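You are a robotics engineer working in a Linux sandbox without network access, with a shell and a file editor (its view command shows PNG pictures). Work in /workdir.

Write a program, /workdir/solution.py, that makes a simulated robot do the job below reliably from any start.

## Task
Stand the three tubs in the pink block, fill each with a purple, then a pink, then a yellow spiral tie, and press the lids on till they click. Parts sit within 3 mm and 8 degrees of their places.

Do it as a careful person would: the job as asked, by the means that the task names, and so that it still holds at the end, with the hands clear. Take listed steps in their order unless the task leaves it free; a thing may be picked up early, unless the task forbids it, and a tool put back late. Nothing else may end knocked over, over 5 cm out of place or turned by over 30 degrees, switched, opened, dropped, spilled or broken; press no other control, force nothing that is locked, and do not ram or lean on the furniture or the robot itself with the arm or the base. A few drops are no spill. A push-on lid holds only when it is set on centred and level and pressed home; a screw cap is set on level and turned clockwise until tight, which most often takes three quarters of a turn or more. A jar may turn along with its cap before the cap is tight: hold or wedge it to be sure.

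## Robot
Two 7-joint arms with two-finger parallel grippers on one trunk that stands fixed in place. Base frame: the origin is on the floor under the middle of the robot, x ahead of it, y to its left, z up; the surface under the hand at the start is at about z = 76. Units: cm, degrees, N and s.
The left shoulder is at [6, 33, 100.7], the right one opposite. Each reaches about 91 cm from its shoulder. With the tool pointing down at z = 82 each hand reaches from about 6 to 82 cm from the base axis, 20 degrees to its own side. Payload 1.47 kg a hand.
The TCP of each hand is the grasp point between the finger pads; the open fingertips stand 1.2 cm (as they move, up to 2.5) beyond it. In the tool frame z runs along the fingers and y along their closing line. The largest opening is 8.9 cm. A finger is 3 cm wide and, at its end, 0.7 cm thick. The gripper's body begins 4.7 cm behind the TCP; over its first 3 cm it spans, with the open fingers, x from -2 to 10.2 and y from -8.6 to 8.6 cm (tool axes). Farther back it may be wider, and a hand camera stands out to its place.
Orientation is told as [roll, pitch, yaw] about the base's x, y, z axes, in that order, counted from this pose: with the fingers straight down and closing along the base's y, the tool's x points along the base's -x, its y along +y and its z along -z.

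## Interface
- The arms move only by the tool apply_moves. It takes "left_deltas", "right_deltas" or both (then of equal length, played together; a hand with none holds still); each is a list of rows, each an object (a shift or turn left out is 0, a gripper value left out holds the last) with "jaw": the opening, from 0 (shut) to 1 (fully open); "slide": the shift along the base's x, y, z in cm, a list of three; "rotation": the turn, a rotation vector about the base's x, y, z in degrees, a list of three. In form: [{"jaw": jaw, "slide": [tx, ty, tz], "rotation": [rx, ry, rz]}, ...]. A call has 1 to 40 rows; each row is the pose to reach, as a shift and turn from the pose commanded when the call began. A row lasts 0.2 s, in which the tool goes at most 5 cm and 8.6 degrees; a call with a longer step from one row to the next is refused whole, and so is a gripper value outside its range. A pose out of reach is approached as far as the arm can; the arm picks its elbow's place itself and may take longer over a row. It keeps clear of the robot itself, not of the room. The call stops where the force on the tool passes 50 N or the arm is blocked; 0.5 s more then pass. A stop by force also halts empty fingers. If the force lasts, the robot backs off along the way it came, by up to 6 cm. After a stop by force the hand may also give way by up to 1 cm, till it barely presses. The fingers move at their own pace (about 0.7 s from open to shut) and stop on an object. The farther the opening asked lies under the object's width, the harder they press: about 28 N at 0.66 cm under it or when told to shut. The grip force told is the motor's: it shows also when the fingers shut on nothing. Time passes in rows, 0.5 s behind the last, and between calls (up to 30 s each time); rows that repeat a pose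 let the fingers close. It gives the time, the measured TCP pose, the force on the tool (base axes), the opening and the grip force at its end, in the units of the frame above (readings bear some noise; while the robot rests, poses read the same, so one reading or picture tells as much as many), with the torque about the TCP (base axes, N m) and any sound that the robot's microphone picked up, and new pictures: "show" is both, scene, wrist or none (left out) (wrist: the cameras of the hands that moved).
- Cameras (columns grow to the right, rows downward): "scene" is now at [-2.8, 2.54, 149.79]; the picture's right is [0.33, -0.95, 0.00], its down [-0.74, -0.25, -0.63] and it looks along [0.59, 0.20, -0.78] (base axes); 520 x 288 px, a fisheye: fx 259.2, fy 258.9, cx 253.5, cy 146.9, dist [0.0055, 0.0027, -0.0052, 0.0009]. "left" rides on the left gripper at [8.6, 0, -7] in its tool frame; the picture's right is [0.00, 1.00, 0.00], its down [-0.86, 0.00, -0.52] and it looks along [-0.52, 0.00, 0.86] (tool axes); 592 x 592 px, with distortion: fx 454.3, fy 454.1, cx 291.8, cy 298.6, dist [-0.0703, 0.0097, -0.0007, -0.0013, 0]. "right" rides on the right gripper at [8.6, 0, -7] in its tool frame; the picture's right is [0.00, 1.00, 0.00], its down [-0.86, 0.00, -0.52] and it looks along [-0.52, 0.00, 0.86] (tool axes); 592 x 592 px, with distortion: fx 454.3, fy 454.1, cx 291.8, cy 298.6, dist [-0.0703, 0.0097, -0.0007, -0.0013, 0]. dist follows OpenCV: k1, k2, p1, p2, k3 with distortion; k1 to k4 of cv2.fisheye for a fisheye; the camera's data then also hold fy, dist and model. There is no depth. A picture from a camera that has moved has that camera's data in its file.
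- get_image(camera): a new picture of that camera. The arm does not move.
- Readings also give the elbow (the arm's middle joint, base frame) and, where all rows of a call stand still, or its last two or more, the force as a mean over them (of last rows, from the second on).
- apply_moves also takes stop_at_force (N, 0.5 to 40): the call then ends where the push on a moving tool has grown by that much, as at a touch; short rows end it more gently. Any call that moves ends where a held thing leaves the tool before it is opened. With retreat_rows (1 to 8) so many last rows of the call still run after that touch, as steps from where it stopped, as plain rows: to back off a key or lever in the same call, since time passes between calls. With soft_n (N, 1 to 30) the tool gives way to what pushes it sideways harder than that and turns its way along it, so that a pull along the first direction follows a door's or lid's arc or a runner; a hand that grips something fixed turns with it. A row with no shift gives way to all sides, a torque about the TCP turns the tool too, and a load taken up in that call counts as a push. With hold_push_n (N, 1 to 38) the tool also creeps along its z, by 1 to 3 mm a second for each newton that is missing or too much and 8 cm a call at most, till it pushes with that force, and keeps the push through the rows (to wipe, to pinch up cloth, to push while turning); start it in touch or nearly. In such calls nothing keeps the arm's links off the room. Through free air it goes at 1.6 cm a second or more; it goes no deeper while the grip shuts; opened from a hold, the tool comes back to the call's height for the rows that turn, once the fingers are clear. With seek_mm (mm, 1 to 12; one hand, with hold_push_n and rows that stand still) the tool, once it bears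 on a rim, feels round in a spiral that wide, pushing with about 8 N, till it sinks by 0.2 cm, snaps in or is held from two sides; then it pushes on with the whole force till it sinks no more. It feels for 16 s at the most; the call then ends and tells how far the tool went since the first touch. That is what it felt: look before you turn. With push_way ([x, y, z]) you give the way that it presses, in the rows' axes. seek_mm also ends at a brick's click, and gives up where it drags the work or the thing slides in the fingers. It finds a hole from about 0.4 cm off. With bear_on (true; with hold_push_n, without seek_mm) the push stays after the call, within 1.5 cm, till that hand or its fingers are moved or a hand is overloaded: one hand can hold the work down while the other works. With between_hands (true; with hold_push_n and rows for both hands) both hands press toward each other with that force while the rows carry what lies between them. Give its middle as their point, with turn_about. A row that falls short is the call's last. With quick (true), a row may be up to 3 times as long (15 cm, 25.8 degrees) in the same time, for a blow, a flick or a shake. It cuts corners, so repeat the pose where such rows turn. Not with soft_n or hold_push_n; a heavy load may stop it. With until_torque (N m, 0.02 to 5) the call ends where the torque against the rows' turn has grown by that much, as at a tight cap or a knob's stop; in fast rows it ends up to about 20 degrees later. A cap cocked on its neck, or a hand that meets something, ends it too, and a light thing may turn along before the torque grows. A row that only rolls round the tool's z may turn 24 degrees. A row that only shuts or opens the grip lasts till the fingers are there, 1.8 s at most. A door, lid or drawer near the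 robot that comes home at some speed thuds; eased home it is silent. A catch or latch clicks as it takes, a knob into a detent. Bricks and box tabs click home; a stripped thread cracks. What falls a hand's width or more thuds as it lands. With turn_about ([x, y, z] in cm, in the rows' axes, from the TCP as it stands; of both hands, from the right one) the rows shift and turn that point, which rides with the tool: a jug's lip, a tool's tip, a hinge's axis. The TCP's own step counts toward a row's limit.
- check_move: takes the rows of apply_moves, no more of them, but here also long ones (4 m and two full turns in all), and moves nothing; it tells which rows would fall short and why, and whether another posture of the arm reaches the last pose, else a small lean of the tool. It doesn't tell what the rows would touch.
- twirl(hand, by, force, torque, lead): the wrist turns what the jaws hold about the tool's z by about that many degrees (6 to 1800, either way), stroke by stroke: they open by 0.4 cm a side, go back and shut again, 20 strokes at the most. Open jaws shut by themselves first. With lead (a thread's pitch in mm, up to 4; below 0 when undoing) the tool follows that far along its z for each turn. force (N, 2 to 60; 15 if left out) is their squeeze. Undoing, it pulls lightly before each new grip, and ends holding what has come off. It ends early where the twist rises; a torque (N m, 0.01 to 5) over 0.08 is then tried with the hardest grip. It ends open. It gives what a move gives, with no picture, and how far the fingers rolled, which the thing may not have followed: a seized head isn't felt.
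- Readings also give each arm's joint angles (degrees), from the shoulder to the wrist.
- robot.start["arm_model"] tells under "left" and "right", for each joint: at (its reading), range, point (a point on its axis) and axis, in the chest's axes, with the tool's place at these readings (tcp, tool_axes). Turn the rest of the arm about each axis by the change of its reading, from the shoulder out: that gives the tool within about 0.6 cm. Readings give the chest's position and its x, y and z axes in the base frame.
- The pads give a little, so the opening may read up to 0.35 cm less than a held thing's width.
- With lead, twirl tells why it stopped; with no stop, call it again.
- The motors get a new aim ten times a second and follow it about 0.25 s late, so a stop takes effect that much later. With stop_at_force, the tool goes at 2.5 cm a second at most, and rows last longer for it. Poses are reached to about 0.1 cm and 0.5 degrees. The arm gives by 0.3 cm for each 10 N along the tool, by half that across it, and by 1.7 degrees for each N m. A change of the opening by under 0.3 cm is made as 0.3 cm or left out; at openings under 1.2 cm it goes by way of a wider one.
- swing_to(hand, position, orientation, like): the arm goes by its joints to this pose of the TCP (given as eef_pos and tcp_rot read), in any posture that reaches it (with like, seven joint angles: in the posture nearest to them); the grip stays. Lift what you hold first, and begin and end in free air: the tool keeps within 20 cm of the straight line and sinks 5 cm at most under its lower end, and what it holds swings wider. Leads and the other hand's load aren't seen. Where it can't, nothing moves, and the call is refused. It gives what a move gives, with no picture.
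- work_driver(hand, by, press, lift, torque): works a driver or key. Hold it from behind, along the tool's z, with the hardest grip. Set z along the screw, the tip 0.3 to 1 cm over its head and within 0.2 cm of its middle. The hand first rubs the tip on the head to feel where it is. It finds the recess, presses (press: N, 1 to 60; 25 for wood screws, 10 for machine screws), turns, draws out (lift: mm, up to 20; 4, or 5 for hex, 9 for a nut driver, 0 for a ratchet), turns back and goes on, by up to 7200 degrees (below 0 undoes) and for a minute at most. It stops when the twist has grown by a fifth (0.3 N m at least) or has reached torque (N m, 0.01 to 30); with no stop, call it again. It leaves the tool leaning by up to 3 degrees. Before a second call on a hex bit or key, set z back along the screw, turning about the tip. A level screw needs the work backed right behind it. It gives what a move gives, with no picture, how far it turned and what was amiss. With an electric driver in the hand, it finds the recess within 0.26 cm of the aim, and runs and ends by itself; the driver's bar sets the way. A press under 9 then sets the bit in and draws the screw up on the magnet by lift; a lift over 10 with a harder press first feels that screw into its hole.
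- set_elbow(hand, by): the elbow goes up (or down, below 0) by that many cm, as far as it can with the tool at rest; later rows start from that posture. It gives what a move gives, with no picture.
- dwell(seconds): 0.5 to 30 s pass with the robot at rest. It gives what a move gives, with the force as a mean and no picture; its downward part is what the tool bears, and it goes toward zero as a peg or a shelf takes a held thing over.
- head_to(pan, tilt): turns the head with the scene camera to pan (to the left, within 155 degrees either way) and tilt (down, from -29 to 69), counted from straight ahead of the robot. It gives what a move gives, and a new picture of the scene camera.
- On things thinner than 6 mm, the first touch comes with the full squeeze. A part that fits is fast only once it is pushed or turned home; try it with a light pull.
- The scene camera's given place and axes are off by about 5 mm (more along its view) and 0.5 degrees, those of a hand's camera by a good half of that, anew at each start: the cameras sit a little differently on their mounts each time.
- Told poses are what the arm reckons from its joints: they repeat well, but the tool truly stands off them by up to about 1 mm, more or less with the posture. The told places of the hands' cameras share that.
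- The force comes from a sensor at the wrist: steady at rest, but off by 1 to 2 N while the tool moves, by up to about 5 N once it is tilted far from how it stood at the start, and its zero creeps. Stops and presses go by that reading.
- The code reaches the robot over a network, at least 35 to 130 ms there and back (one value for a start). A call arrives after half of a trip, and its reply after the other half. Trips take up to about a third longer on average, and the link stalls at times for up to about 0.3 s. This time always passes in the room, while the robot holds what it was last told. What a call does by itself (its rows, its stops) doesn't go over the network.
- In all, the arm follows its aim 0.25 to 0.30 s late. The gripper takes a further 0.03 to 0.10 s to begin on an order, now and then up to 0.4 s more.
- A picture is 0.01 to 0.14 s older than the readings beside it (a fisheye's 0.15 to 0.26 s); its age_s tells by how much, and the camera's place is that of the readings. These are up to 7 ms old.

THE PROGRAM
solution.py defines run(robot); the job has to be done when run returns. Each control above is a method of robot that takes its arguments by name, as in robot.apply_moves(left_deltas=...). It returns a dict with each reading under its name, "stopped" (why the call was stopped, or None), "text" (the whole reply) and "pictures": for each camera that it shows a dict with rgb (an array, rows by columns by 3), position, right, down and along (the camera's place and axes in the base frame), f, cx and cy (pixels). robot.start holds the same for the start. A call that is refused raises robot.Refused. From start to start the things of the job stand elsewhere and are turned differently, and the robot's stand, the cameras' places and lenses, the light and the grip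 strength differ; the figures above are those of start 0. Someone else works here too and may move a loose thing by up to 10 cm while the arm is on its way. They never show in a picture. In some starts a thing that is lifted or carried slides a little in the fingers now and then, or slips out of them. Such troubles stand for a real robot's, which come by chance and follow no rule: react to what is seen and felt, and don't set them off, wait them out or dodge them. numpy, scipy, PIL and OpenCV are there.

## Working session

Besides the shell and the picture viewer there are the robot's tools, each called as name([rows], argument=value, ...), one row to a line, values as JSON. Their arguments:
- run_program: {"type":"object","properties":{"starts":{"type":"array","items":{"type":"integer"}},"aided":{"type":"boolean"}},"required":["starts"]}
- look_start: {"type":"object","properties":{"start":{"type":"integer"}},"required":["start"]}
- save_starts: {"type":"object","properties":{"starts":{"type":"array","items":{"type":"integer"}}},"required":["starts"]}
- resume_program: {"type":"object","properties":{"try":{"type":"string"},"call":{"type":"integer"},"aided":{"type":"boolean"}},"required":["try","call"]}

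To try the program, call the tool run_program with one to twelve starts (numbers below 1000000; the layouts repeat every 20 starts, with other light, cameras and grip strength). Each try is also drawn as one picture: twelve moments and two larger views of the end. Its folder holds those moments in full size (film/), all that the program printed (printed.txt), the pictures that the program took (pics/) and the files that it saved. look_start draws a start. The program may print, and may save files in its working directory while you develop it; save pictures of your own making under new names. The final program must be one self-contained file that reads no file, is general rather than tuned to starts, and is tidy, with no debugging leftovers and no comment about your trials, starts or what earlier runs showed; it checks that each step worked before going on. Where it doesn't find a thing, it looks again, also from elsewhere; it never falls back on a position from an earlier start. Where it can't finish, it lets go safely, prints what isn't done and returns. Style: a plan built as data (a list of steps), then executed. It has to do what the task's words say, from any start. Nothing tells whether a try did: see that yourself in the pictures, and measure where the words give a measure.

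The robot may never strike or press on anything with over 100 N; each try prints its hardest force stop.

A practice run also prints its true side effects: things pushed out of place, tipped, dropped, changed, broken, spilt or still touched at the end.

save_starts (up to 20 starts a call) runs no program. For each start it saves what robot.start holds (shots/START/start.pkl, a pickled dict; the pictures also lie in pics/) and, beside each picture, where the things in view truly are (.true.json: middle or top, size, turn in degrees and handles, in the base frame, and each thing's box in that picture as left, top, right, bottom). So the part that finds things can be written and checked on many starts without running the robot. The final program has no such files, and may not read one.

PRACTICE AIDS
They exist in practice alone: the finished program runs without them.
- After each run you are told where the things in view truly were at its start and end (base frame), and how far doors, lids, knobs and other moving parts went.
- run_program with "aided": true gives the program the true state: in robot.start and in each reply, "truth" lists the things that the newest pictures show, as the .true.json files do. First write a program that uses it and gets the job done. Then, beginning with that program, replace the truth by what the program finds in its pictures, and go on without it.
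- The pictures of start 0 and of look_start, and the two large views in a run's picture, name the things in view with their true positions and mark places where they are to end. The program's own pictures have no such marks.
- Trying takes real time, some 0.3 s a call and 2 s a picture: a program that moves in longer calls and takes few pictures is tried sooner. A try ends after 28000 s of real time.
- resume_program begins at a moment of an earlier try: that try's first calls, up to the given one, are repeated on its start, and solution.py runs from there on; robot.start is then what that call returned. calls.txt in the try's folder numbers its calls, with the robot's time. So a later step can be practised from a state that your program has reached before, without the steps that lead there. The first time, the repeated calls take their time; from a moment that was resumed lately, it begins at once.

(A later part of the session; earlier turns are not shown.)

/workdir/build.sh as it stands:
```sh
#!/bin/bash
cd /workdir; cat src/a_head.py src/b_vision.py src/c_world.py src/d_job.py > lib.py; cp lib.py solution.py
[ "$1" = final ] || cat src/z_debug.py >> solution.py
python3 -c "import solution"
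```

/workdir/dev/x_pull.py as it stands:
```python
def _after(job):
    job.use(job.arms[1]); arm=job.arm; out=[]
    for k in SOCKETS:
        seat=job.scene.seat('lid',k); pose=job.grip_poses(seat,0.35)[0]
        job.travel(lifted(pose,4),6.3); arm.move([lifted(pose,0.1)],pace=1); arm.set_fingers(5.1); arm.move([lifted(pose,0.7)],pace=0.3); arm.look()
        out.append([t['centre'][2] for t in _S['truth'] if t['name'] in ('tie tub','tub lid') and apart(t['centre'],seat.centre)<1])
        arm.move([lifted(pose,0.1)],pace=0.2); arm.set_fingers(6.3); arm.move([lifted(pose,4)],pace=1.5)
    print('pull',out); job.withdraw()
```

```bash
cd /workdir && cat src/b_vision.py
```

```text
# -------------------------------------------------------------------------------------- vision

class View:
    """A picture of a hand's camera. mount corrects the camera's told place and axes."""

    def __init__(self, picture, opening, mount, balance):
        self.picture, self.opening, self.masks = picture, opening, {}
        self.told_axes = np.column_stack([picture[k] for k in ("right", "down", "along")])
        self.tool = self.told_axes @ CAMERA_AXES.T
        self.tcp = picture["position"] - self.tool @ CAMERA_PLACE
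        self.remount(mount)
        self.rgb = picture["rgb"].astype(np.float32) * np.float32(balance)
        self.grey = self.rgb.mean(2)
        self.tone = np.log(cv2.GaussianBlur(self.rgb, (0, 0), 0.8) + 20)
        self.grain = float(np.median(np.linalg.norm(self.tone[2:] - self.tone[:-2], axis=2))) + 0.01
        self.clear = np.ones(self.grey.shape, np.float32)
        self.clear = self.clear_of(self.from_tool(points) for box in FINGER_BOXES
                                   for points in on_fingers(box_points(*box, 0.5), opening))

    def remount(self, mount):
        self.eye = self.picture["position"] + self.told_axes @ mount[:3]
        self.axes = self.told_axes @ turn(mount[3:], 1)
        return self

    def from_tool(self, points):
        return points @ self.tool.T + self.tcp

    def project(self, points):
        local = (points - self.eye) @ self.axes
        depth = np.maximum(local[..., 2], 1e-3)
        x, y = np.clip(local[..., 0] / depth, -2, 2), np.clip(local[..., 1] / depth, -2, 2)
        k1, k2, p1, p2, k3 = self.picture["dist"]
        r2 = x * x + y * y
        scale = 1 + r2 * (k1 + r2 * (k2 + r2 * k3))
        u = x * scale + 2 * p1 * x * y + p2 * (r2 + 2 * x * x)
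        v = y * scale + 2 * p2 * x * y + p1 * (r2 + 2 * y * y)
        return np.stack([self.picture["f"] * u + self.picture["cx"],
                         self.picture["fy"] * v + self.picture["cy"]], -1)

    def clear_of(self, bodies):
        """An image that is 1 where neither a finger nor one of these convex bodies is."""
        clear = self.clear.copy()
        for points in bodies:
            cv2.fillConvexPoly(clear, cv2.convexHull(self.project(points).astype(np.int32)), 0)
        return clear

    def seen(self, points, parts=()):
        """Which points lie in the picture and not behind a finger or one of these parts."""
        return sample(self.clear_of(part.hull() for part in parts), self.project(points)) > 0.99

    def normals(self, points, tangents, outward):
        """The pixels of edge points, and the unit vectors across the edge on its outward side."""
        pixels = self.project(points)
        across = unit(self.project(points + 0.01 * tangents) - pixels)[..., ::-1] * [1, -1]
        side = np.sum((self.project(points + 0.01 * outward) - pixels) * across, -1, keepdims=True)
        return pixels, np.where(side < 0, -across, across)

    def colour(self, name):
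        """An image that is 1 where the picture has that colour."""
        if name not in self.masks:
            unclipped = np.where(self.picture["rgb"] > 251, np.float32(272), self.rgb)
            soft = cv2.GaussianBlur(unclipped, (0, 0), 1.5 if name in ("block", "card") else 0.6)
            red, green, blue = cv2.split(soft)
            hue, saturation, value = cv2.split(cv2.cvtColor(soft, cv2.COLOR_RGB2HSV))
            if name == "black":
                mask = value < 0.45 * np.median(value)
            elif name == "block":
                mask = ((red + blue) / 2 - green > 0.06 * value + 2) & (red > green + 8)
            elif name == "card":
                mask = (green - blue > 0.035 * value) | (self.picture["rgb"][..., 1] > 242)
            else:
                middle, spread, least = HUES[name]
                mask = (np.abs((hue - middle + 180) % 360 - 180) < spread) & (saturation > least) & (value > 25)
            self.masks[name] = mask * self.clear * (self.roughness() if name == "pink" else 1)
        return self.masks[name]

    def roughness(self):
        """An image that is 1 on a tie's coils and 0 on smooth faces, such as the block's."""
        red = self.tone[..., 0]
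        variance = gaussian_filter(red ** 2, 1.5) - gaussian_filter(red, 1.5) ** 2
        return np.clip(np.sqrt(np.maximum(variance, 0)) / 0.08 - 0.4, 0, 1)


def sample(image, pixels):
    """The image's values at pixels of any array shape; zero outside of it."""
    flat = pixels.reshape(-1, 2).astype(np.float32)
    rows = np.pad(flat, ((0, -len(flat) % 512), (0, 0))).reshape(-1, 512, 2)
    values = cv2.remap(image, rows, None, cv2.INTER_LINEAR)
    return values.reshape(-1, *image.shape[2:])[:len(flat)].reshape(pixels.shape[:-1] + image.shape[2:])


def find_steps(image, pixels, across, reach):
    """Where the image falls most steeply along each normal within reach, and how steeply."""
    offsets = np.arange(-reach - 2, reach + 2.01, 0.5)
    profiles = sample(image, pixels[:, None] + offsets[:, None] * across[:, None])
    fall = -2 * gaussian_filter1d(profiles, 1.6, axis=1, order=1)
    rows, best = np.arange(len(pixels)), fall[:, 4:-4].argmax(1) + 4
    before, peak, after = fall[rows, best - 1], fall[rows, best], fall[rows, best + 1]
    shift = offsets[best] + 0.25 * (before - after) / np.minimum(before - 2 * peak + after, -1e-6)
    inside = (pixels.min(1) > reach + 3) & (pixels.max(1) < min(image.shape) - reach - 4)
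    return pixels + shift[:, None] * across, peak * (inside & (peak >= before) & (peak >= after))


def calibrate(views):
    """Finds how a camera really sits on its hand from the outline of the open fingers."""
    edges = [np.linspace(a, b, count) for a, b, count in FINGER_EDGES]
    along = np.concatenate([np.gradient(edge, axis=0) for edge in edges])
    view = views[0].remount(np.zeros(6))
    points = view.from_tool(np.concatenate(on_fingers(np.concatenate(edges), view.opening)))
    tangents = np.concatenate([-along * [1, -1, 1], along]) @ view.tool.T
    inward = np.cross(tangents, points - view.eye)
    image = np.mean([each.grey for each in views], 0)

    across = view.normals(points, tangents, inward)[1]
    shifts = box_points((-1, -1, -1), (1, 1, 1), 0.08) * [1, 1, 1.8]
    pixels = view.project(points - (shifts @ view.told_axes.T)[:, None])
    soft = gaussian_filter(np.log(image + 10), 1.5)
    contrast = sample(soft, pixels - 4 * across) - sample(soft, pixels + 4 * across)
    mount = np.r_[shifts[np.clip(contrast, -0.7, 0.7).mean(1).argmax()], 0, 0, 0]
    likely_error = np.array([0.2, 0.2, 0.45, 0.25, 0.25, 0.25])
    for reach in (7, 4, 2):
        pixels, across = view.remount(mount).normals(points, tangents, inward)
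        found, strength = find_steps(image, pixels, across, reach)

        def misfit(guess):
            gaps = np.sum((view.remount(guess).project(points) - found) * across, 1)
            return np.r_[gaps[strength > 4], 0.4 * guess / likely_error]

        mount = least_squares(misfit, mount, loss="soft_l1", f_scale=reach / 3).x
    return mount


def white_balance(views):
    """The gains that turn the table, which fills most of these views, grey."""
    pixels = np.concatenate([view.rgb[view.clear > 0][::7] for view in views])
    dull = pixels[(np.ptp(pixels, axis=1) < 0.3 * pixels.max(1)) & (pixels.max(1) < 245)]
    tint = np.median(dull / dull.mean(1, keepdims=True), 0)
    return 1 / tint


class Chart:
    """A level grid over the table, on which pictures are laid out as if seen from above."""

    def __init__(self, low, high, cell=0.1):
        self.low, self.cell = np.array(low[:2], float), cell
        ticks = [np.arange(low[k], high[k], cell) for k in (0, 1)]
        self.xy = np.stack(np.meshgrid(*ticks, indexing="ij"), -1)

    def pixels(self, view, z):
        return view.project(np.dstack([self.xy, np.full(self.xy.shape[:2], z)]))

    def ring_mean(self, image, inner, outer, harmonic=0):
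        """For each cell, the mean of the image over a ring round it, or a harmonic along the ring."""
        half = int(outer / self.cell) + 2
        x, y = np.mgrid[-half:half + 1, -half:half + 1] * self.cell
        radius = np.hypot(x, y)
        kernel = np.clip(np.minimum(radius - inner, outer - radius) / self.cell + 0.5, 0, 1)
        kernel = kernel / kernel.sum() * (np.exp(-1j * harmonic * np.arctan2(y, x)) if harmonic else 1)
        return fftconvolve(image, kernel, "same")

    def circle_votes(self, view, z, inner, outer):
        """For each cell, how much of a ring at height z is covered by edges that run round it."""
        pixels = self.pixels(view, z)
        valid = cv2.erode(sample(view.clear, pixels), np.ones((9, 9))) > 0.99
        if not valid.any():
            return np.zeros(valid.shape)
        image = np.log(sample(gaussian_filter(view.grey, 0.6), pixels) + 20)
        slope = gaussian_filter(image, 0.8, (1, 0)) + 1j * gaussian_filter(image, 0.8, (0, 1))
        grain = 2.5 * np.median(np.abs(slope[valid])) + 1e-3
        steepest = maximum_filter(np.abs(slope), 3)
        return self.ring_mean(valid * slope ** 2 / (steepest ** 2 + grain ** 2), inner, outer, 2).real

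    def peaks(self, score, least, spacing):
        """The places and scores of the score's local maxima, best first."""
        top = (score == maximum_filter(score, int(2 * spacing / self.cell) | 1)) & (score > least)
        return sorted(zip(self.xy[top], score[top]), key=lambda peak: -peak[1])


def round_edges(view, part, with_foot):
    """Points on the edges that a tub or lid shows to this view, their tangents and their spokes."""
    rays = spokes(90, part.axis)
    facing = rays @ unit(np.cross(part.axis, np.cross(view.eye - part.centre, part.axis)))
    top = part.kind.height / 2
    if part.kind is LID:
        rings = [(LID.radius, top - LID_BEVEL, facing < 0.2), (LID.radius, -top, facing > 0.4)]
    else:
        rings = [(TUB.radius, top, facing < 2), (TUB.radius - TUB_WALL, top, facing < 2)]
        rings += [(TUB.radius, -top, facing > 0.3)] * with_foot
    points = np.concatenate([part.centre + z * part.axis + radius * rays[arc] for radius, z, arc in rings])
    outward = np.concatenate([rays[arc] for _, _, arc in rings])
    return points, np.cross(part.axis, outward), outward


def edge_agreement(view, part, shifts, with_foot):
    """For each shift of a tub or lid, the share of its edges that the picture shows."""
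    points, tangents, outward = round_edges(view, part, with_foot)
    shown = view.seen(points)
    if shown.mean() < 0.4:
        return np.zeros(len(shifts))
    across = view.normals(points[shown], tangents[shown], outward[shown])[1]
    pixels = view.project(points[shown] + shifts[:, None])

    def step(offset, way):
        return np.linalg.norm(sample(view.tone, pixels + offset + way)
                              - sample(view.tone, pixels + offset - way), axis=-1)

    sharp = step(0, across)
    beside = np.maximum(step(1.5 * across, across), step(-1.5 * across, across))
    along = step(0, across[:, ::-1] * [1, -1])
    return np.mean((sharp - along) / (np.maximum(np.maximum(sharp, beside), along) + view.grain), 1)


def tie_agreement(view, part, shifts):
    """For each shift of a tie, how well its colour ends at the outer and inner outline of the ring."""
    rays = spokes(132, part.axis)
    core = part.centre + TIE_RING * rays
    sideways = unit(np.cross(np.cross(part.axis, rays), core - view.eye))
    mask = gaussian_filter(view.colour(part.name), 1.0)
    score = 0
    for side in (-sideways, sideways):
        for depth in (0.04, 0.12):
            for sign in (1, -1):
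                points = core + (TIE_COIL - sign * depth) * side
                score += sign * sample(mask, view.project(points + shifts[:, None])).mean(1)
    return score / 4


def best_shift(view, part, shifts, with_foot=True):
    if part.kind is TIE:
        score = tie_agreement(view, part, shifts)
    else:
        score = edge_agreement(view, part, shifts, with_foot)
    return Part(part.name, part.centre + shifts[score.argmax()], float(score.max()), part.axis)


def locate(view, part, span=0.5, with_foot=True):
    """The part, shifted level by up to span to where it agrees best with the view."""
    for step in (span / 8, span / 32):
        part = best_shift(view, part, box_points((-span, -span, 0), (span, span, 0), step), with_foot)
        span = step * 1.5
    return part


def locate_held_tie(view, tie):
    """A tie's size tells little of its distance, so a clear shift up the picture is read as a slide down."""
    sideways = view.tool[:, 0]
    level = best_shift(view, tie, box_points((-1.2, -0.06, 0), (1.2, 0.06, 0), 0.02) @ view.tool.T)
    shift = (level.centre - tie.centre) @ sideways
    if shift > 0.17:
        sight = level.centre - view.eye
        level.centre = level.centre + sight * min(shift, 0.4) / abs(sight @ sideways)
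    return level


def locate_held(view, part):
    """A held part's pose, allowing for a slide between the pads and a swing about their closing line."""
    if part.kind is TIE:
        return locate_held_tie(view, part)
    closing, sight = view.tool[:, 1], unit(part.centre - view.eye)
    ways = np.array([np.cross(closing, sight), closing, 3 * sight])
    for spans, step, swings in (((1.2, 0, 0.32), 0.04, np.arange(-24, 25, 4)),
                                ((0.1, 0.08, 0.1), 0.02, np.arange(-4, 5, 2)),
                                ((0.03, 0.01, 0.03), 0.01, np.arange(-1.5, 1.6, 0.5))):
        shifts = box_points(-np.array(spans), spans, step) @ ways
        tries = [best_shift(view, Part(part.name, part.centre, axis=turn(closing, swing) @ part.axis), shifts)
                 for swing in swings]
        part = max(tries, key=lambda each: each.score)
    return part


def spot_tubs(view, chart, floor):
    band = TUB.radius - TUB_WALL - 0.1, TUB.radius + 0.1
    rim, foot = chart.circle_votes(view, floor + TUB.height, *band), chart.circle_votes(view, floor + 0.2, *band)
    score = np.sqrt(np.clip(rim, 0, 1) * np.clip(foot, 0, 1))
    return [Part("tub", at_height(xy, floor + TUB.height / 2)) for xy, _ in chart.peaks(score, 0.1, 2.0)[:12]]


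def spot_lids(view, chart, floor):
    white = sample(view.tone.min(2), chart.pixels(view, floor + LID.height))
    score = chart.circle_votes(view, floor + LID.height, LID.radius - 0.2, LID.radius + 0.07)
    around = chart.ring_mean(white, 2.9, 3.3) + 0.15
    for band in ((-1, 1.2), (1.2, 2.0), (2.0, 2.5)):
        score *= chart.ring_mean(white, *band) > around
    score *= chart.ring_mean(white ** 2, -1, 2.2) - chart.ring_mean(white, -1, 2.2) ** 2 < 0.12 ** 2
    return [Part("lid", at_height(xy, floor + LID.height / 2)) for xy, _ in chart.peaks(score, 0.3, 2.5)[:5]]


def spot_ties(view, chart, floor, name):
    z = floor + TIE_COIL
    mask = cv2.morphologyEx(sample(view.colour(name), chart.pixels(view, z)), cv2.MORPH_CLOSE,
                            cv2.getStructuringElement(cv2.MORPH_ELLIPSE, (5, 5)))
    score = (chart.ring_mean(mask, TIE_RING - TIE_COIL, TIE.radius)
             - 0.7 * chart.ring_mean(mask, -1, 0.75) - chart.ring_mean(mask, 1.9, 2.5))
    return [Part(name, at_height(xy, z)) for xy, _ in chart.peaks(score, 0.25, 1.5)[:5]]


def spot_basins(view, chart):
    pixels = chart.pixels(view, BASIN_TOP)
    blue, valid = sample(view.colour("blue"), pixels), sample(view.clear, pixels)
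    score = np.minimum(chart.ring_mean(blue, BASIN_RADIUS - 0.6, BASIN_RADIUS),
                       chart.ring_mean(valid - blue, BASIN_RADIUS, BASIN_RADIUS + 0.6))
    score -= chart.ring_mean(valid - blue, BASIN_RADIUS - 0.6, BASIN_RADIUS)
    return chart.peaks(score, 0.25, 10)


def block_edges(view, block, covers, reach):
    """Searches near the block's outline: the edges found, their normals, which are sound and which in sight."""
    points, outward = block.outline()
    pixels, across = view.normals(points, np.cross(outward, UP), outward)
    found, strength = find_steps(np.ascontiguousarray(view.rgb[..., 0]), pixels, across, reach)
    # A side that is seen almost edge-on has its foot too close to its top to tell them apart.
    side_width = np.sum((view.project(points + (TABLE - BLOCK_TOP) * UP) - pixels) * across, 1)
    visible = view.seen(points, covers) & view.seen(points + 0.3 * outward, covers)
    visible &= (side_width < 1) | (side_width > 12)
    return found, across, visible & (strength > 4), visible


def fit_block(view, block, covers, reaches):
    """Refines the block's pose on its edges; the score counts edges found less edges missed."""
    values = start = np.r_[at_height(block.top, BLOCK_TOP), block.yaw]
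    for reach in reaches:
        found, across, used, visible = block_edges(view, Block(values[:3], values[3]), covers, reach)
        if used.sum() < 30:
            return Block(values[:3], values[3])

        def gaps(guess):
            return np.sum((view.project(Block(guess[:3], guess[3]).outline()[0]) - found) * across, 1)[used]

        def misfit(guess):
            scaled = 3 * gaps(guess) / reach
            return np.r_[np.sign(scaled) * np.sqrt(np.log1p(scaled ** 2)), (guess - start) / [0.3, 0.3, 0.04, 1.0]]

        values = least_squares(misfit, values).x
    score = (np.sum(np.abs(gaps(values)) < 1.0) - 0.4 * visible.sum()) / len(visible)
    return Block(values[:3], values[3], score * (abs(values[2] - BLOCK_TOP) < 0.3))


def blobs(mask, chart, least_area):
    """The outlines of a chart's patches, in cm, largest first."""
    mask = cv2.morphologyEx(np.uint8(mask > 0.5), cv2.MORPH_OPEN, np.ones((3, 3)))
    outlines = cv2.findContours(mask, cv2.RETR_EXTERNAL, cv2.CHAIN_APPROX_NONE)[0]
    outlines = [np.float32(each[:, 0, ::-1] * chart.cell + chart.low) for each in outlines]
    return sorted((each for each in map(cv2.convexHull, outlines) if cv2.contourArea(each) > least_area),
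                  key=cv2.contourArea, reverse=True)


def spot_blocks(view, chart, covers):
    """The block fitted to each large pink patch, from either end, since a patch may be cut off."""
    pink, blocks = sample(view.colour("block"), chart.pixels(view, BLOCK_TOP - 0.8)), []
    for outline in blobs(pink, chart, 0.4 * BLOCK_LENGTH * BLOCK_WIDTH)[:3]:
        middle, (first, second), angle = cv2.minAreaRect(outline)
        yaw = (angle + (90 if first > second else 0) + 90) % 180 - 90
        missing = turn(UP, yaw)[:, 1] * (BLOCK_LENGTH - max(first, second))
        for end in (-0.5, 0.5):
            guess = Block(at_height(middle, BLOCK_TOP) + end * missing, yaw)
            blocks.append(fit_block(view, guess, covers, (14, 10, 5, 2)))
    return blocks


def spot_card(views):
    """The middle of the standing leaflet's front foot and the bearing from its front to its back."""
    half, slope = CARD_WIDTH / 2, np.array([CARD_DEPTH / 2, 0, CARD_HEIGHT])
    edges = [([0, y, 0], unit(slope)) for y in np.linspace(1 - half, half - 1, 14)]
    edges += [([0, side * half, 0] + t * slope, [0, -side, 0]) for side in (-1, 1) for t in (0.06, 0.15, 0.3, 0.5)]
    points, inward = np.array(edges).transpose(1, 0, 2)
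    points[:, 2] += TABLE
    best, span = np.array([64.0, 16.0, 0.0]), np.array([24.0, 32.0, 32.0])
    for step in (2.0, 0.8, 0.3):
        poses = best + box_points(-span / [1, 1, 2], span / [1, 1, 2], step) * [1, 1, 2]
        axes = Rotation.from_rotvec(poses * UP, degrees=True).as_matrix().transpose(0, 2, 1)
        score = np.zeros(len(poses))
        for view in views:
            on, off = (view.project((points + way * step * inward) @ axes + poses[:, None] * [1, 1, 0])
                       for way in (1, -1))
            shown = sample(view.clear, on) * sample(view.clear, off)
            score += np.mean(shown * (sample(view.colour("card"), on) - sample(view.colour("card"), off)), 1)
        best, span = poses[score.argmax()], step * np.array([2, 2, 4])
    return (at_height(best, TABLE), best[2]) if score.max() > 0.3 else None
```

```bash
cd /workdir && ./build.sh && printf '\n' >> solution.py && cat dev/x_pull.py >> solution.py && python3 -c "import solution"
```

```text
(no output)
```

run_program(starts=[15,16,17,18,19,112,124,127], aided=true)

```text
start 15: the program ran to its end; ended at 493 s after 337 calls; force stops 0; side effects: none; picture: runs/013_start15/film.png
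truly, at the start (base frame, cm): counter display block middle [51.9, 14.0, 77.0], turned 106.0 degrees; tie tub middle [39.4, 23.4, 77.8], turned -93.0 degrees; spiral hair tie middle [42.2, 39.9, 76.9], turned 101.0 degrees; spiral hair tie middle [47.5, -9.8, 76.9], turned 112.0 degrees; tie tub middle [38.4, 15.4, 77.8], turned -118.0 degrees; spiral hair tie middle [38.1, -15.6, 76.9], turned 135.0 degrees; spiral hair tie middle [35.3, 40.1, 76.9], turned 158.0 degrees; spiral hair tie middle [49.1, -16.5, 76.9], turned 169.0 degrees; tie tub middle [39.0, 5.8, 77.8], turned -100.0 degrees; spiral hair tie middle [44.5, 46.4, 76.9], turned -179.0 degrees; spiral hair tie middle [43.3, -20.0, 76.9], turned -168.0 degrees; spiral hair tie middle [40.7, -9.3, 76.9], turned -151.0 degrees; tub lid middle [28.2, 26.1, 76.6], turned 90.0 degrees; tub lid middle [30.4, 14.9, 76.6], turned 84.0 degrees; tub lid middle [27.7, 5.5, 76.6], turned -82.0 degrees; second spiral tie basin middle [43.8, -14.3, 79.0], turned -85.0 degrees
truly, at the end (base frame, cm): counter display block middle [51.9, 13.9, 77.0], turned 106.0 degrees; tie tub middle [49.8, 21.5, 78.4], turned -91.0 degrees; spiral hair tie middle [52.0, 14.0, 77.5], turned -16.0 degrees; spiral hair tie middle [52.0, 14.0, 78.4], turned 77.0 degrees; tie tub middle [52.0, 14.0, 78.4], turned -120.0 degrees; spiral hair tie middle [49.9, 21.4, 77.5], turned 6.0 degrees; tub lid middle [49.8, 21.5, 80.0], turned 90.0 degrees; tub lid middle [52.0, 14.0, 80.0], turned 82.0 degrees; tub lid middle [54.1, 6.5, 80.1], turned -80.0 degrees; first spiral tie basin middle [38.9, 44.7, 79.0], turned -79.0 degrees; spiral hair tie middle [33.4, 46.7, 76.9], turned 101.0 degrees
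All three tubs are filled and closed.
pull [[79.0, 80.8], [79.0, 80.6], [79.0, 80.6]]

start 16: the program ran to its end; ended at 513 s after 357 calls; force stops 0; side effects: none; picture: runs/013_start16/film.png
truly, at the start (base frame, cm): counter display block middle [54.3, 18.7, 77.0], turned -91.0 degrees; tie tub middle [43.3, 28.7, 77.8], turned -83.0 degrees; spiral hair tie middle [49.4, 44.9, 76.9], turned 79.0 degrees; spiral hair tie middle [49.3, -9.5, 76.9], turned 110.0 degrees; tie tub middle [38.2, 21.1, 77.8], turned 124.0 degrees; spiral hair tie middle [39.8, -15.0, 76.9], turned 133.0 degrees; spiral hair tie middle [50.8, -16.1, 76.9], turned 167.0 degrees; tie tub middle [45.2, 5.8, 77.8], turned 32.0 degrees; spiral hair tie middle [44.9, -19.6, 76.9], turned -170.0 degrees; spiral hair tie middle [42.6, -8.8, 76.9], turned -153.0 degrees; tub lid middle [35.3, 31.9, 76.6], turned -103.0 degrees; tub lid middle [29.7, 22.1, 76.6], turned -122.0 degrees; tub lid middle [36.3, 4.1, 76.6], turned 115.0 degrees; second spiral tie basin middle [45.5, -13.8, 79.0], turned -87.0 degrees; leaflet middle [76.7, 12.7, 89.3], turned -81.0 degrees; first spiral tie basin middle [48.2, 50.6, 79.0], turned -101.0 degrees
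truly, at the end (base frame, cm): counter display block middle [54.3, 18.7, 77.0], turned -91.0 degrees; tie tub middle [54.5, 26.5, 78.4], turned -84.0 degrees; spiral hair tie middle [54.5, 18.7, 77.5], turned -26.0 degrees; spiral hair tie middle [54.4, 18.6, 78.4], turned 68.0 degrees; tie tub middle [54.4, 18.7, 78.4], turned 124.0 degrees; spiral hair tie middle [54.6, 26.5, 77.5], turned 9.0 degrees; tub lid middle [54.5, 26.5, 80.0], turned -109.0 degrees; tub lid middle [54.4, 18.7, 80.0], turned -127.0 degrees; tub lid middle [54.2, 10.9, 80.0], turned 114.0 degrees; spiral hair tie middle [43.9, 54.5, 76.9], turned 79.0 degrees; first spiral tie basin middle [48.2, 50.6, 79.0], turned -101.0 degrees
put a yellow tie in the right tub: it slipped out of the fingers
put a yellow tie in the right tub: it slipped out of the fingers
All three tubs are filled and closed.
pull [[79.0, 80.6], [78.9, 80.6], [79.0, 80.6]]

start 17: the program ran to its end; ended at 491 s after 339 calls; force stops 0; side effects: none; picture: runs/013_start17/film.png
truly, at the start (base frame, cm): counter display block middle [55.8, 18.3, 77.0], turned -83.0 degrees; tie tub middle [60.2, 43.2, 77.8], turned -61.0 degrees; spiral hair tie middle [42.9, 48.4, 76.9], turned 87.0 degrees; spiral hair tie middle [45.1, -6.4, 76.9], turned 117.0 degrees; spiral hair tie middle [42.6, 59.4, 76.9], turned 121.0 degrees; tie tub middle [45.4, 16.2, 77.8], turned 53.0 degrees; spiral hair tie middle [36.2, -12.9, 76.9], turned 140.0 degrees; spiral hair tie middle [36.4, 50.3, 76.9], turned 144.0 degrees; spiral hair tie middle [47.3, -12.8, 76.9], turned 174.0 degrees; tie tub middle [63.6, 0.3, 77.8], turned 173.0 degrees; spiral hair tie middle [46.8, 54.1, 76.9], turned 167.0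 degrees; spiral hair tie middle [41.8, -16.9, 76.9], turned -163.0 degrees; spiral hair tie middle [38.3, -6.4, 76.9], turned -146.0 degrees; tub lid middle [30.7, 31.9, 76.6], turned -20.0 degrees; tub lid middle [43.0, 28.0, 76.6], turned 154.0 degrees; tub lid middle [33.0, 12.7, 76.6], turned -144.0 degrees
truly, at the end (base frame, cm): counter display block middle [55.9, 18.3, 77.0], turned -83.0 degrees; tie tub middle [55.0, 26.1, 78.4], turned -81.0 degrees; spiral hair tie middle [55.8, 18.3, 77.5], turned -19.0 degrees; spiral hair tie middle [55.8, 18.5, 78.4], turned 77.0 degrees; tie tub middle [55.9, 18.3, 78.4], turned 52.0 degrees; spiral hair tie middle [55.0, 26.2, 77.5], turned -8.0 degrees; tub lid middle [55.0, 26.1, 80.0], turned -25.0 degrees; tub lid middle [55.9, 18.3, 80.1], turned 154.0 degrees; tub lid middle [56.9, 10.6, 80.0], turned -148.0 degrees; first spiral tie basin middle [41.0, 53.9, 79.0], turned -93.0 degrees; spiral hair tie middle [36.2, 57.2, 76.9], turned 87.0 degrees
put a pink tie in the right tub: it is no longer where it was seen
All three tubs are filled and closed.
pull [[79.0, 80.6], [79.0, 80.7], [78.9, 80.6]]

start 18: the program ran to its end; ended at 504 s after 349 calls; force stops 0; side effects: none; picture: runs/013_start18/film.png
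truly, at the start (base frame, cm): counter display block middle [51.0, 21.0, 77.0], turned -90.0 degrees; tie tub middle [42.0, 34.1, 77.8], turned 145.0 degrees; spiral hair tie middle [38.4, 47.3, 76.9], turned 83.0 degrees; spiral hair tie middle [47.2, -8.9, 76.9], turned 108.0 degrees; tie tub middle [62.6, 38.3, 77.8], turned -15.0 degrees; spiral hair tie middle [37.5, -14.1, 76.9], turned 131.0 degrees; spiral hair tie middle [48.4, -15.6, 76.9], turned 165.0 degrees; tie tub middle [36.5, 10.0, 77.8], turned 60.0 degrees; spiral hair tie middle [42.4, -18.8, 76.9], turned -172.0 degrees; spiral hair tie middle [40.4, -8.0, 76.9], turned -155.0 degrees; tub lid middle [30.4, 33.2, 76.6], turned -48.0 degrees; tub lid middle [41.3, 21.9, 76.6], turned 94.0 degrees; tub lid middle [28.6, 3.6, 76.6], turned -83.0 degrees; second spiral tie basin middle [43.2, -13.1, 79.0], turned -89.0 degrees; leaflet middle [68.6, 11.7, 89.3], turned -85.0 degrees; first spiral tie basin middle [36.8, 52.9, 79.0], turned -97.0 degrees
truly, at the end (base frame, cm): counter display block middle [51.0, 21.0, 77.0], turned -90.0 degrees; tie tub middle [51.0, 21.0, 78.4], turned 73.0 degrees; spiral hair tie middle [51.1, 21.1, 77.5], turned -26.0 degrees; spiral hair tie middle [51.1, 21.0, 78.4], turned 61.0 degrees; tie tub middle [51.1, 28.9, 78.4], turned -63.0 degrees; spiral hair tie middle [51.1, 28.9, 77.5], turned -6.0 degrees; tub lid middle [51.1, 28.9, 80.0], turned -55.0 degrees; tub lid middle [51.0, 21.1, 80.1], turned 25.0 degrees; tub lid middle [51.0, 13.3, 80.1], turned -86.0 degrees; first spiral tie basin middle [36.8, 52.9, 79.0], turned -97.0 degrees
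put a pink tie in the right tub: it is no longer where it was seen
All three tubs are filled and closed.
pull [[79.0, 80.8], [79.0, 80.7], [79.0, 80.6]]

start 19: the program ran to its end; ended at 522 s after 344 calls; force stops 0; side effects: none; picture: runs/013_start19/film.png
truly, at the start (base frame, cm): counter display block middle [51.4, 13.9, 77.0], turned -82.0 degrees; tie tub middle [40.6, 20.1, 77.8], turned -75.0 degrees; spiral hair tie middle [38.0, 36.9, 76.9], turned 98.0 degrees; spiral hair tie middle [39.2, -11.3, 76.9], turned 121.0 degrees; spiral hair tie middle [35.6, 47.7, 76.9], turned 132.0 degrees; tie tub middle [31.2, 24.2, 77.8], turned 91.0 degrees; spiral hair tie middle [30.9, -18.5, 76.9], turned 144.0 degrees; spiral hair tie middle [31.2, 37.5, 76.9], turned 155.0 degrees; spiral hair tie middle [41.8, -17.6, 76.9], turned 178.0 degrees; tie tub middle [37.5, 4.2, 77.8], turned -36.0 degrees; spiral hair tie middle [40.7, 43.2, 76.9], turned 178.0 degrees; spiral hair tie middle [36.7, -22.1, 76.9], turned -159.0 degrees; spiral hair tie middle [32.4, -11.9, 76.9], turned -142.0 degrees; tub lid middle [54.4, 36.7, 76.6], turned -78.0 degrees; tub lid middle [27.7, 15.0, 76.6], turned 180.0 degrees; tub lid middle [28.8, 6.0, 76.6], turned 73.0 degrees
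truly, at the end (base frame, cm): counter display block middle [51.4, 13.9, 77.0], turned -82.0 degrees; tie tub middle [51.5, 14.0, 78.4], turned -76.0 degrees; spiral hair tie middle [51.6, 13.9, 77.5], turned -22.0 degrees; spiral hair tie middle [51.5, 13.9, 78.4], turned 70.0 degrees; tie tub middle [50.3, 21.7, 78.4], turned 57.0 degrees; spiral hair tie middle [50.3, 21.7, 77.5], turned 150.0 degrees; tub lid middle [50.3, 21.7, 80.0], turned -104.0 degrees; tub lid middle [51.5, 14.0, 80.0], turned -178.0 degrees; tub lid middle [52.5, 6.3, 80.1], turned 74.0 degrees; first spiral tie basin middle [35.0, 41.9, 79.0], turned -82.0 degrees; spiral hair tie middle [29.7, 44.2, 76.9], turned 98.0 degrees
All three tubs are filled and closed.
pull [[79.0, 80.8], [79.0, 80.6], [79.0, 80.6]]

start 112: the program ran to its end; ended at 482 s after 330 calls; force stops 0; side effects: none; picture: runs/013_start112/film.png
truly, at the start (base frame, cm): counter display block middle [58.2, 14.4, 77.0], turned -80.0 degrees; tie tub middle [44.1, 17.4, 77.8], turned -13.0 degrees; spiral hair tie middle [47.3, 40.3, 76.9], turned 87.0 degrees; spiral hair tie middle [45.9, -10.4, 76.9], turned 107.0 degrees; spiral hair tie middle [47.0, 51.3, 76.9], turned 121.0 degrees; tie tub middle [63.4, -3.5, 77.8], turned -174.0 degrees; spiral hair tie middle [36.1, -15.4, 76.9], turned 130.0 degrees; spiral hair tie middle [40.8, 42.2, 76.9], turned 144.0 degrees; spiral hair tie middle [47.0, -17.1, 76.9], turned 164.0 degrees; tie tub middle [44.7, 9.9, 77.8], turned -173.0 degrees; spiral hair tie middle [51.2, 45.9, 76.9], turned 167.0 degrees; spiral hair tie middle [40.9, -20.2, 76.9], turned -173.0 degrees; spiral hair tie middle [39.2, -9.3, 76.9], turned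 -156.0 degrees; tub lid middle [35.7, 27.0, 76.6], turned -62.0 degrees; tub lid middle [30.8, 15.5, 76.6], turned 111.0 degrees; tub lid middle [33.5, 2.4, 76.6], turned 81.0 degrees
truly, at the end (base frame, cm): counter display block middle [58.3, 14.4, 77.0], turned -80.0 degrees; tie tub middle [57.0, 22.0, 78.4], turned -16.0 degrees; spiral hair tie middle [58.3, 14.5, 77.5], turned -11.0 degrees; spiral hair tie middle [58.4, 14.2, 78.4], turned 75.0 degrees; tie tub middle [58.3, 14.4, 78.4], turned 164.0 degrees; spiral hair tie middle [56.9, 22.0, 77.5], turned -4.0 degrees; tub lid middle [57.0, 22.0, 80.0], turned -63.0 degrees; tub lid middle [58.3, 14.4, 80.0], turned 112.0 degrees; tub lid middle [59.7, 6.7, 80.0], turned 114.0 degrees; spiral hair tie middle [40.6, 49.1, 76.9], turned 87.0 degrees; first spiral tie basin middle [45.4, 45.8, 79.0], turned -93.0 degrees
All three tubs are filled and closed.
pull [[79.1, 80.7], [79.0, 80.6], [79.0, 80.6]]

start 124: the program ran to its end; ended at 469 s after 337 calls; force stops 0; side effects: none; picture: runs/013_start124/film.png
truly, at the start (base frame, cm): counter display block middle [54.8, 19.6, 77.0], turned -91.0 degrees; tie tub middle [45.1, 25.2, 77.8], turned 125.0 degrees; spiral hair tie middle [48.1, 42.4, 76.9], turned 88.0 degrees; spiral hair tie middle [49.1, -7.2, 76.9], turned 98.0 degrees; tie tub middle [34.1, 14.2, 77.8], turned -64.0 degrees; spiral hair tie middle [38.6, -10.7, 76.9], turned 121.0 degrees; spiral hair tie middle [41.5, 44.1, 76.9], turned 145.0 degrees; spiral hair tie middle [49.2, -14.0, 76.9], turned 155.0 degrees; tie tub middle [42.6, 15.8, 77.8], turned 81.0 degrees; spiral hair tie middle [51.8, 48.1, 76.9], turned 168.0 degrees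; spiral hair tie middle [42.7, -16.2, 76.9], turned 178.0 degrees; spiral hair tie middle [42.6, -5.1, 76.9], turned -165.0 degrees; tub lid middle [35.8, 25.2, 76.6], turned -54.0 degrees; tub lid middle [26.3, 35.0, 76.6], turned 178.0 degrees; tub lid middle [25.7, 14.7, 76.6], turned 9.0 degrees; second spiral tie basin middle [44.4, -10.6, 79.0], turned -99.0 degrees
truly, at the end (base frame, cm): counter display block middle [54.8, 19.6, 77.0], turned -91.0 degrees; tie tub middle [54.9, 27.4, 78.4], turned 129.0 degrees; spiral hair tie middle [54.7, 19.7, 77.5], turned -25.0 degrees; spiral hair tie middle [54.7, 19.6, 78.4], turned 76.0 degrees; tie tub middle [54.7, 19.6, 78.4], turned 84.0 degrees; spiral hair tie middle [54.9, 27.4, 77.5], turned 4.0 degrees; tub lid middle [54.7, 19.6, 80.0], turned -53.0 degrees; tub lid middle [54.9, 27.4, 80.0], turned 164.0 degrees; tub lid middle [54.7, 11.8, 80.1], turned 8.0 degrees; first spiral tie basin middle [46.0, 47.8, 79.0], turned -92.0 degrees
All three tubs are filled and closed.
pull [[79.0, 80.8], [79.0, 80.6], [79.0, 80.6]]

start 127: the program ran to its end; ended at 500 s after 346 calls; force stops 0; side effects: none; picture: runs/013_start127/film.png
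truly, at the start (base frame, cm): counter display block middle [58.1, 17.9, 77.0], turned -84.0 degrees; tie tub middle [45.2, 28.2, 77.8], turned 40.0 degrees; spiral hair tie middle [48.6, 43.3, 76.9], turned 77.0 degrees; spiral hair tie middle [53.3, -13.4, 76.9], turned 106.0 degrees; tie tub middle [48.1, 15.9, 77.8], turned -105.0 degrees; spiral hair tie middle [43.4, -18.2, 76.9], turned 129.0 degrees; spiral hair tie middle [54.2, -20.1, 76.9], turned 163.0 degrees; tie tub middle [66.1, -3.7, 77.8], turned 39.0 degrees; spiral hair tie middle [53.3, 48.2, 76.9], turned 157.0 degrees; spiral hair tie middle [48.1, -23.1, 76.9], turned -174.0 degrees; spiral hair tie middle [46.6, -12.2, 76.9], turned -157.0 degrees; tub lid middle [37.3, 19.6, 76.6], turned 145.0 degrees; tub lid middle [46.4, 4.8, 76.6], turned 84.0 degrees; tub lid middle [37.2, 8.6, 76.6], turned -23.0 degrees; leaflet middle [75.4, 25.6, 89.3], turned -88.0 degrees; second spiral tie basin middle [49.1, -17.4, 79.0], turned -91.0 degrees
truly, at the end (base frame, cm): counter display block middle [58.2, 17.9, 77.0], turned -84.0 degrees; tie tub middle [57.4, 25.6, 78.4], turned 38.0 degrees; spiral hair tie middle [58.2, 17.8, 77.5], turned -18.0 degrees; spiral hair tie middle [58.2, 17.8, 78.4], turned 68.0 degrees; tie tub middle [58.2, 17.8, 78.4], turned -107.0 degrees; spiral hair tie middle [57.4, 25.6, 77.5], turned -7.0 degrees; tub lid middle [57.4, 25.5, 80.1], turned 143.0 degrees; tub lid middle [59.0, 10.1, 80.0], turned 84.0 degrees; tub lid middle [58.2, 17.8, 80.1], turned -23.0 degrees; spiral hair tie middle [43.4, 53.0, 76.9], turned 77.0 degrees; first spiral tie basin middle [47.6, 49.0, 79.0], turned -103.0 degrees
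All three tubs are filled and closed.
pull [[79.0, 80.6], [79.0, 80.8], [79.0, 80.7]]
```

```bash
cd /workdir && grep -n "put_in ( yellow right)" runs/013_start16/log.txt; awk '/put_in \( yellow right\)/{f=1} /put_in \( yellow middle\)/{f=0} f' runs/013_start16/log.txt | cut -c1-330
```

```text
302:[167 240.4] >> put_in ( yellow right)
331:[183 264.0] >> put_in ( yellow right)
359:[198 289.1] >> put_in ( yellow right)
[167 240.4] >> put_in ( yellow right)
[167 240.4] choose -> <yellow [ 50.71 -16.05  76.88] s0.49 t0.0 err[-0.09  0.05 -0.02] ttilt 0>
[168 243.4]    mv l 9 [32.06, 51.95, 111.92] [-0.3, -0.1, 54.9] F [0.4, -0.5, -0.2] o 4.41 0.0 q [   1  -34  -25  119  -13   92 -146]  
[169 244.2]    mv r 1 [31.98, -49.99, 112.02] [0.0, 0.0, -55.0] F [-0.1, 0.2, 0.4] o 8.89 0.1 q [  26  -43  -36  119  -24   98 -130]  
[170 245.6]    mv r 0 [32.03, -49.97, 112.03] [-0.1, 0.1, -55.0] F [-0.1, 0.2, 0.0] o 8.89 0.1 q [  -6  -33  -18  120  -10   92 -147]  
[171 245.6]    check every row is in reach
[171 245.6] >> pick ( <yellow [ 50.71 -16.05  76.88] s0.49 t0.0 err[-0.09  0.05 -0.02] ttilt 0> [ 50.71 -16.05  78.94   0.     0.   -21.23])
[172 249.1]    mv r 11 [50.69, -16.01, 86.9] [-0.1, 0.0, -21.0] F [-0.6, 0.1, 0.4] o 4.6 0.1 q [  18    9    3  124   -1   48 -138]  
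[173 249.1] pic right
[173 249.1] note_parts -> (<yellow [ 50.71 -16.19  76.88] s0.42 t0.0 err[-0.09 -0.09 -0.02] ttilt 0>)
[173 249.1] find_again -> <yellow [ 50.71 -16.19  76.88] s0.42 t0.0 err[-0.09 -0.09 -0.02] ttilt 0>
[174 252.5]    mv r 13 [50.8, -16.13, 81.73] [0.0, -0.1, -21.1] F [0.0, 0.0, 0.1] o 4.6 0.1 q [  18   14    3  126   -1   40 -137]  
[175 252.5] pic right
[175 252.5] note_parts -> (<yellow [ 50.73 -16.19  76.88] s0.44 t0.0 err[-0.07 -0.09 -0.02] ttilt 0>)
[175 252.5] find_again -> <yellow [ 50.73 -16.19  76.88] s0.44 t0.0 err[-0.07 -0.09 -0.02] ttilt 0>
[176 255.0]    mv r 8 [50.78, -16.21, 78.89] [0.0, 0.0, -21.1] F [0.2, -0.1, 0.6] o 4.6 0.0 q [  17   18    3  126   -2   36 -137]  
[177 256.2]    mv r 2 [50.78, -16.21, 78.9] [0.0, -0.1, -21.1] F [0.1, 0.0, 0.5] o 3.69 10.7 q [  17   18    3  126   -2   36 -137]  
[178 257.2]    mv r 2 [50.79, -16.2, 80.44] [0.0, 0.0, -21.1] F [-0.3, 0.0, 0.4] o 3.69 11.1 q [  17   16    3  126   -2   38 -137]  
[178 257.2] >> line_up ( right 80.40)
[179 260.3]    mv r 12 [46.1, 11.03, 83.85] [0.0, 0.0, 0.4] F [0.1, 0.0, 0.5] o 3.69 11.3 q [  35   33   16   95  -10   54 -126]  
[180 261.4]    mv r 4 [52.85, 10.93, 83.88] [0.0, 0.0, 0.4] F [-0.1, 0.5, 0.3] o 3.19 0.0 q [  33   42   15   79  -11   60 -131] stopped in row 3 (right hand): the held thing left the tool; the commanded pose is now the 
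[180 261.4] !! line_up it slipped out of the fingers
[180 261.4] !! put_in it slipped out of the fingers
[180 261.4] >> recover ()
[181 262.8]    mv r 3 [52.91, 10.9, 88.02] [0.0, -0.1, 0.4] F [0.1, 0.0, 0.5] o 3.19 0.1 q [  32   39   15   77  -11   65 -132]  
[182 264.0]    mv r 3 [52.89, 10.89, 96.05] [0.2, 0.1, 0.4] F [-0.1, 0.2, 0.4] o 8.89 0.0 q [  32   37   16   68  -10   77 -132]  
[183 264.0] pic right
[183 264.0] note_block -> <block [54.22 18.61 77.97] -1.0 s0.34>
[183 264.0] note_parts -> (<yellow [47.17 10.96 76.46] s0.67 t0.0 err[-0.03 -0.14 -0.04] ttilt 0>)
[183 264.0] >> put_in ( yellow right)
[183 264.0] choose -> <yellow [42.46 -8.75 76.88] s0.48 t0.0 err[-0.14  0.05 -0.02] ttilt 0>
[184 269.1]    mv r 14 [32.08, -49.92, 112.02] [-0.2, -0.2, -55.0] F [-0.2, -0.2, 0.5] o 8.89 0.1 q [  -3  -34  -20  120  -11   92 -145]  
[185 269.9]    mv l 1 [32.02, 51.98, 112.02] [-0.1, -0.2, 54.9] F [0.0, 0.2, 0.0] o 4.41 0.2 q [   1  -33  -25  119  -13   92 -146]  
[186 270.8]    mv l 0 [32.03, 51.96, 112.01] [0.0, -0.1, 54.9] F [0.3, -0.7, 0.0] o 4.41 0.1 q [  -6  -32  -20  119  -11   91 -149]  
[187 270.8]    check every row is in reach
[187 270.8] >> pick ( <yellow [42.46 -8.75 76.88] s0.48 t0.0 err[-0.14  0.05 -0.02] ttilt 0> [ 42.71  -9.17  78.94   0.     0.   121.14])
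[188 274.8]    mv l 15 [42.74, -9.17, 86.93] [0.1, 0.1, 121.2] F [-0.2, -0.3, 0.1] o 4.67 0.1 q [ 17  28  37 103 -19  56   3]  
[189 274.8] pic left
[189 274.8] note_parts -> (<yellow [42.48 -8.71 76.88] s0.44 t0.0 err[-0.12  0.09 -0.02] ttilt 0>)
[189 274.8] find_again -> <yellow [42.48 -8.71 76.88] s0.44 t0.0 err[-0.12  0.09 -0.02] ttilt 0>
[190 278.5]    mv l 13 [42.8, -9.06, 81.7] [0.1, 0.1, 121.2] F [0.0, 0.0, 0.2] o 4.67 0.1 q [ 18  33  36 105 -24  50   6]  
[191 278.5] pic left
[191 278.5] note_parts -> (<yellow [42.52 -8.72 76.88] s0.45 t0.0 err[-0.08  0.08 -0.02] ttilt 0>)
[191 278.5] find_again -> <yellow [42.52 -8.72 76.88] s0.45 t0.0 err[-0.08  0.08 -0.02] ttilt 0>
[192 281.0]    mv l 8 [42.79, -9.06, 79.01] [0.1, 0.1, 121.2] F [0.4, -0.5, -0.1] o 4.67 0.1 q [ 19  35  34 106 -26  47   7]  
[193 282.2]    mv l 2 [42.79, -9.06, 79.01] [0.1, 0.1, 121.2] F [0.4, -0.4, -0.1] o 3.72 12.4 q [ 19  35  34 106 -26  47   7]  
[194 283.2]    mv l 2 [42.83, -9.01, 80.4] [0.0, 0.1, 121.2] F [0.4, -0.2, -0.2] o 3.72 12.6 q [ 18  34  35 106 -25  48   6]  
[194 283.2] >> line_up ( right 80.40)
[195 286.8]    mv l 20 [45.09, 7.22, 86.45] [-0.2, 0.1, 19.9] F [0.3, -0.7, 0.2] o 3.23 0.1 q [ -27   16   62  126  -18   48 -114] stopped in row 16 (left hand): the held thing left the tool; the commanded pose is now the 
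[195 286.8] !! line_up it slipped out of the fingers
[195 286.8] !! put_in it slipped out of the fingers
[195 286.8] >> recover ()
[196 287.8]    mv l 2 [45.1, 7.18, 87.99] [-0.3, 0.1, 19.9] F [0.3, -0.3, -0.1] o 3.23 0.1 q [ -28   13   64  125  -15   50 -116]  
[197 289.1]    mv l 3 [45.09, 7.25, 96.02] [-0.4, 0.2, 19.9] F [0.6, 0.2, -0.2] o 8.89 0.1 q [ -36    0   69  118    0   62 -127]  
[198 289.1] pic left
[198 289.1] note_block -> <block [54.07 18.82 78.02] -0.6 s0.37>
[198 289.1] note_parts -> (<yellow [45.33  4.43 76.46] s0.65 t0.0 err[-0.07  0.03 -0.04] ttilt 0> <yellow [47.07 11.1  76.46] s0.61 t0.0 err[-0.13 -0.   -0.04] ttilt 0>)
[198 289.1] >> put_in ( yellow right)
[198 289.1] choose -> <yellow [45.33  4.43 76.46] s0.65 t0.0 err[-0.07  0.03 -0.04] ttilt 0>
[199 290.9]    mv l 1 [45.07, 7.23, 96.04] [-0.4, 0.2, 19.9] F [0.4, 0.1, 0.2] o 8.89 0.1 q [ -36    0   69  118    0   62 -127]  
[200 293.8]    mv l 0 [45.07, 7.22, 96.04] [-0.4, 0.2, 19.9] F [0.5, 0.2, 0.2] o 8.89 0.0 q [ -36    0   69  118    0   62 -127]  
[201 293.8]    check every row is in reach
[201 293.8] >> pick ( <yellow [45.33  4.43 76.46] s0.65 t0.0 err[-0.07  0.03 -0.04] ttilt 0> [45.33  4.43 78.52  0.    0.   46.02])
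[202 295.6]    mv l 5 [45.33, 4.43, 86.54] [0.0, -0.1, 45.8] F [0.2, -0.4, 0.3] o 4.56 0.1 q [-18  19  57 121 -21  50 -83]  
[203 295.6] pic left
[203 295.6] note_parts -> (<yellow [45.37  4.47 76.46] s0.70 t0.0 err[-0.03  0.07 -0.04] ttilt 0> <lid [36.18  4.11 76.62] s0.87 t0.0 err[-0.12  0.01  0.03] ttilt 0>)
[203 295.6] find_again -> <yellow [45.37  4.47 76.46] s0.70 t0.0 err[-0.03  0.07 -0.04] ttilt 0>
[204 299.2]    mv l 13 [45.42, 4.6, 81.33] [0.0, -0.2, 45.8] F [0.4, -0.2, 0.0] o 4.56 0.0 q [-13  25  51 123 -28  44 -78]  
[205 299.2] pic left
[205 299.2] note_parts -> (<yellow [45.37  4.48 76.46] s0.72 t0.0 err[-0.03  0.08 -0.04] ttilt 0>)
[205 299.2] find_again -> <yellow [45.37  4.48 76.46] s0.72 t0.0 err[-0.03  0.08 -0.04] ttilt 0>
[206 301.7]    mv l 8 [45.49, 4.53, 78.55] [0.0, -0.2, 45.7] F [0.2, -0.1, -0.1] o 4.56 0.0 q [-10  29  47 123 -33  41 -75]  
[207 302.9]    mv l 2 [45.48, 4.53, 78.54] [0.0, -0.2, 46.3] F [0.1, -0.4, 0.1] o 3.72 13.6 q [-10  29  47 123 -33  41 -75]  
[208 303.9]    mv l 2 [45.44, 4.55, 80.06] [0.0, -0.2, 46.3] F [0.5, -0.3, 0.1] o 3.72 13.5 q [-12  27  49 123 -30  43 -76]  
[208 303.9] >> line_up ( right 80.40)
[209 306.1]    mv l 8 [46.02, 11.08, 83.92] [-0.2, 0.2, -2.5] F [0.6, -0.4, 0.2] o 3.72 13.5 q [ -38   23   69  128  -29   47 -133]  
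[210 307.5]    mv l 4 [54.02, 11.0, 83.92] [-0.2, 0.2, -2.4] F [0.1, 0.0, -0.1] o 3.72 13.4 q [ -26   34   58  111  -35   54 -134]  
[211 307.5] pic left
[211 307.5] locate_held -> <yellow [53.95 10.92 81.86] s0.52 t0.4 err[-0.05  0.02 -0.04] ttilt 0>
[211 307.5] note_block -> <block [54.16 18.78 77.97] -0.7 s0.21>
[212 309.5]    mv l 5 [54.11, 11.08, 82.91] [-0.2, 0.2, -2.4] F [0.3, -0.3, 0.1] o 3.72 13.9 q [ -26   35   56  111  -36   54 -134]  
[213 309.5] pic left
[213 309.5] locate_held -> <yellow [54.02 10.99 80.83] s0.51 t0.4 err[-0.08 -0.01 -0.07] ttilt 0>
[213 309.5] note_block -> <block [54.15 18.75 77.95] -0.7 s0.18>
[214 311.2]    mv l 2 [54.12, 11.08, 82.92] [-0.2, 0.2, -2.4] F [0.2, -0.2, 0.2] o 4.45 0.0 q [ -26   35   56  111  -36   54 -134]  
[215 312.8]    mv l 5 [54.08, 10.91, 87.14] [-0.2, 0.2, -2.4] F [0.1, -0.2, 0.0] o 4.45 0.0 q [ -28   31   60  110  -32   58 -136]  
[216 312.8] pic left
[216 312.8] note_block -> <block [54.15 18.8  77.96] -0.6 s0.28>
[216 312.8] inspect -> <yellow [54.06 11.03 79.26] s0.61 t0.0 err[-0.04  0.03 -0.04] ttilt 0>
```

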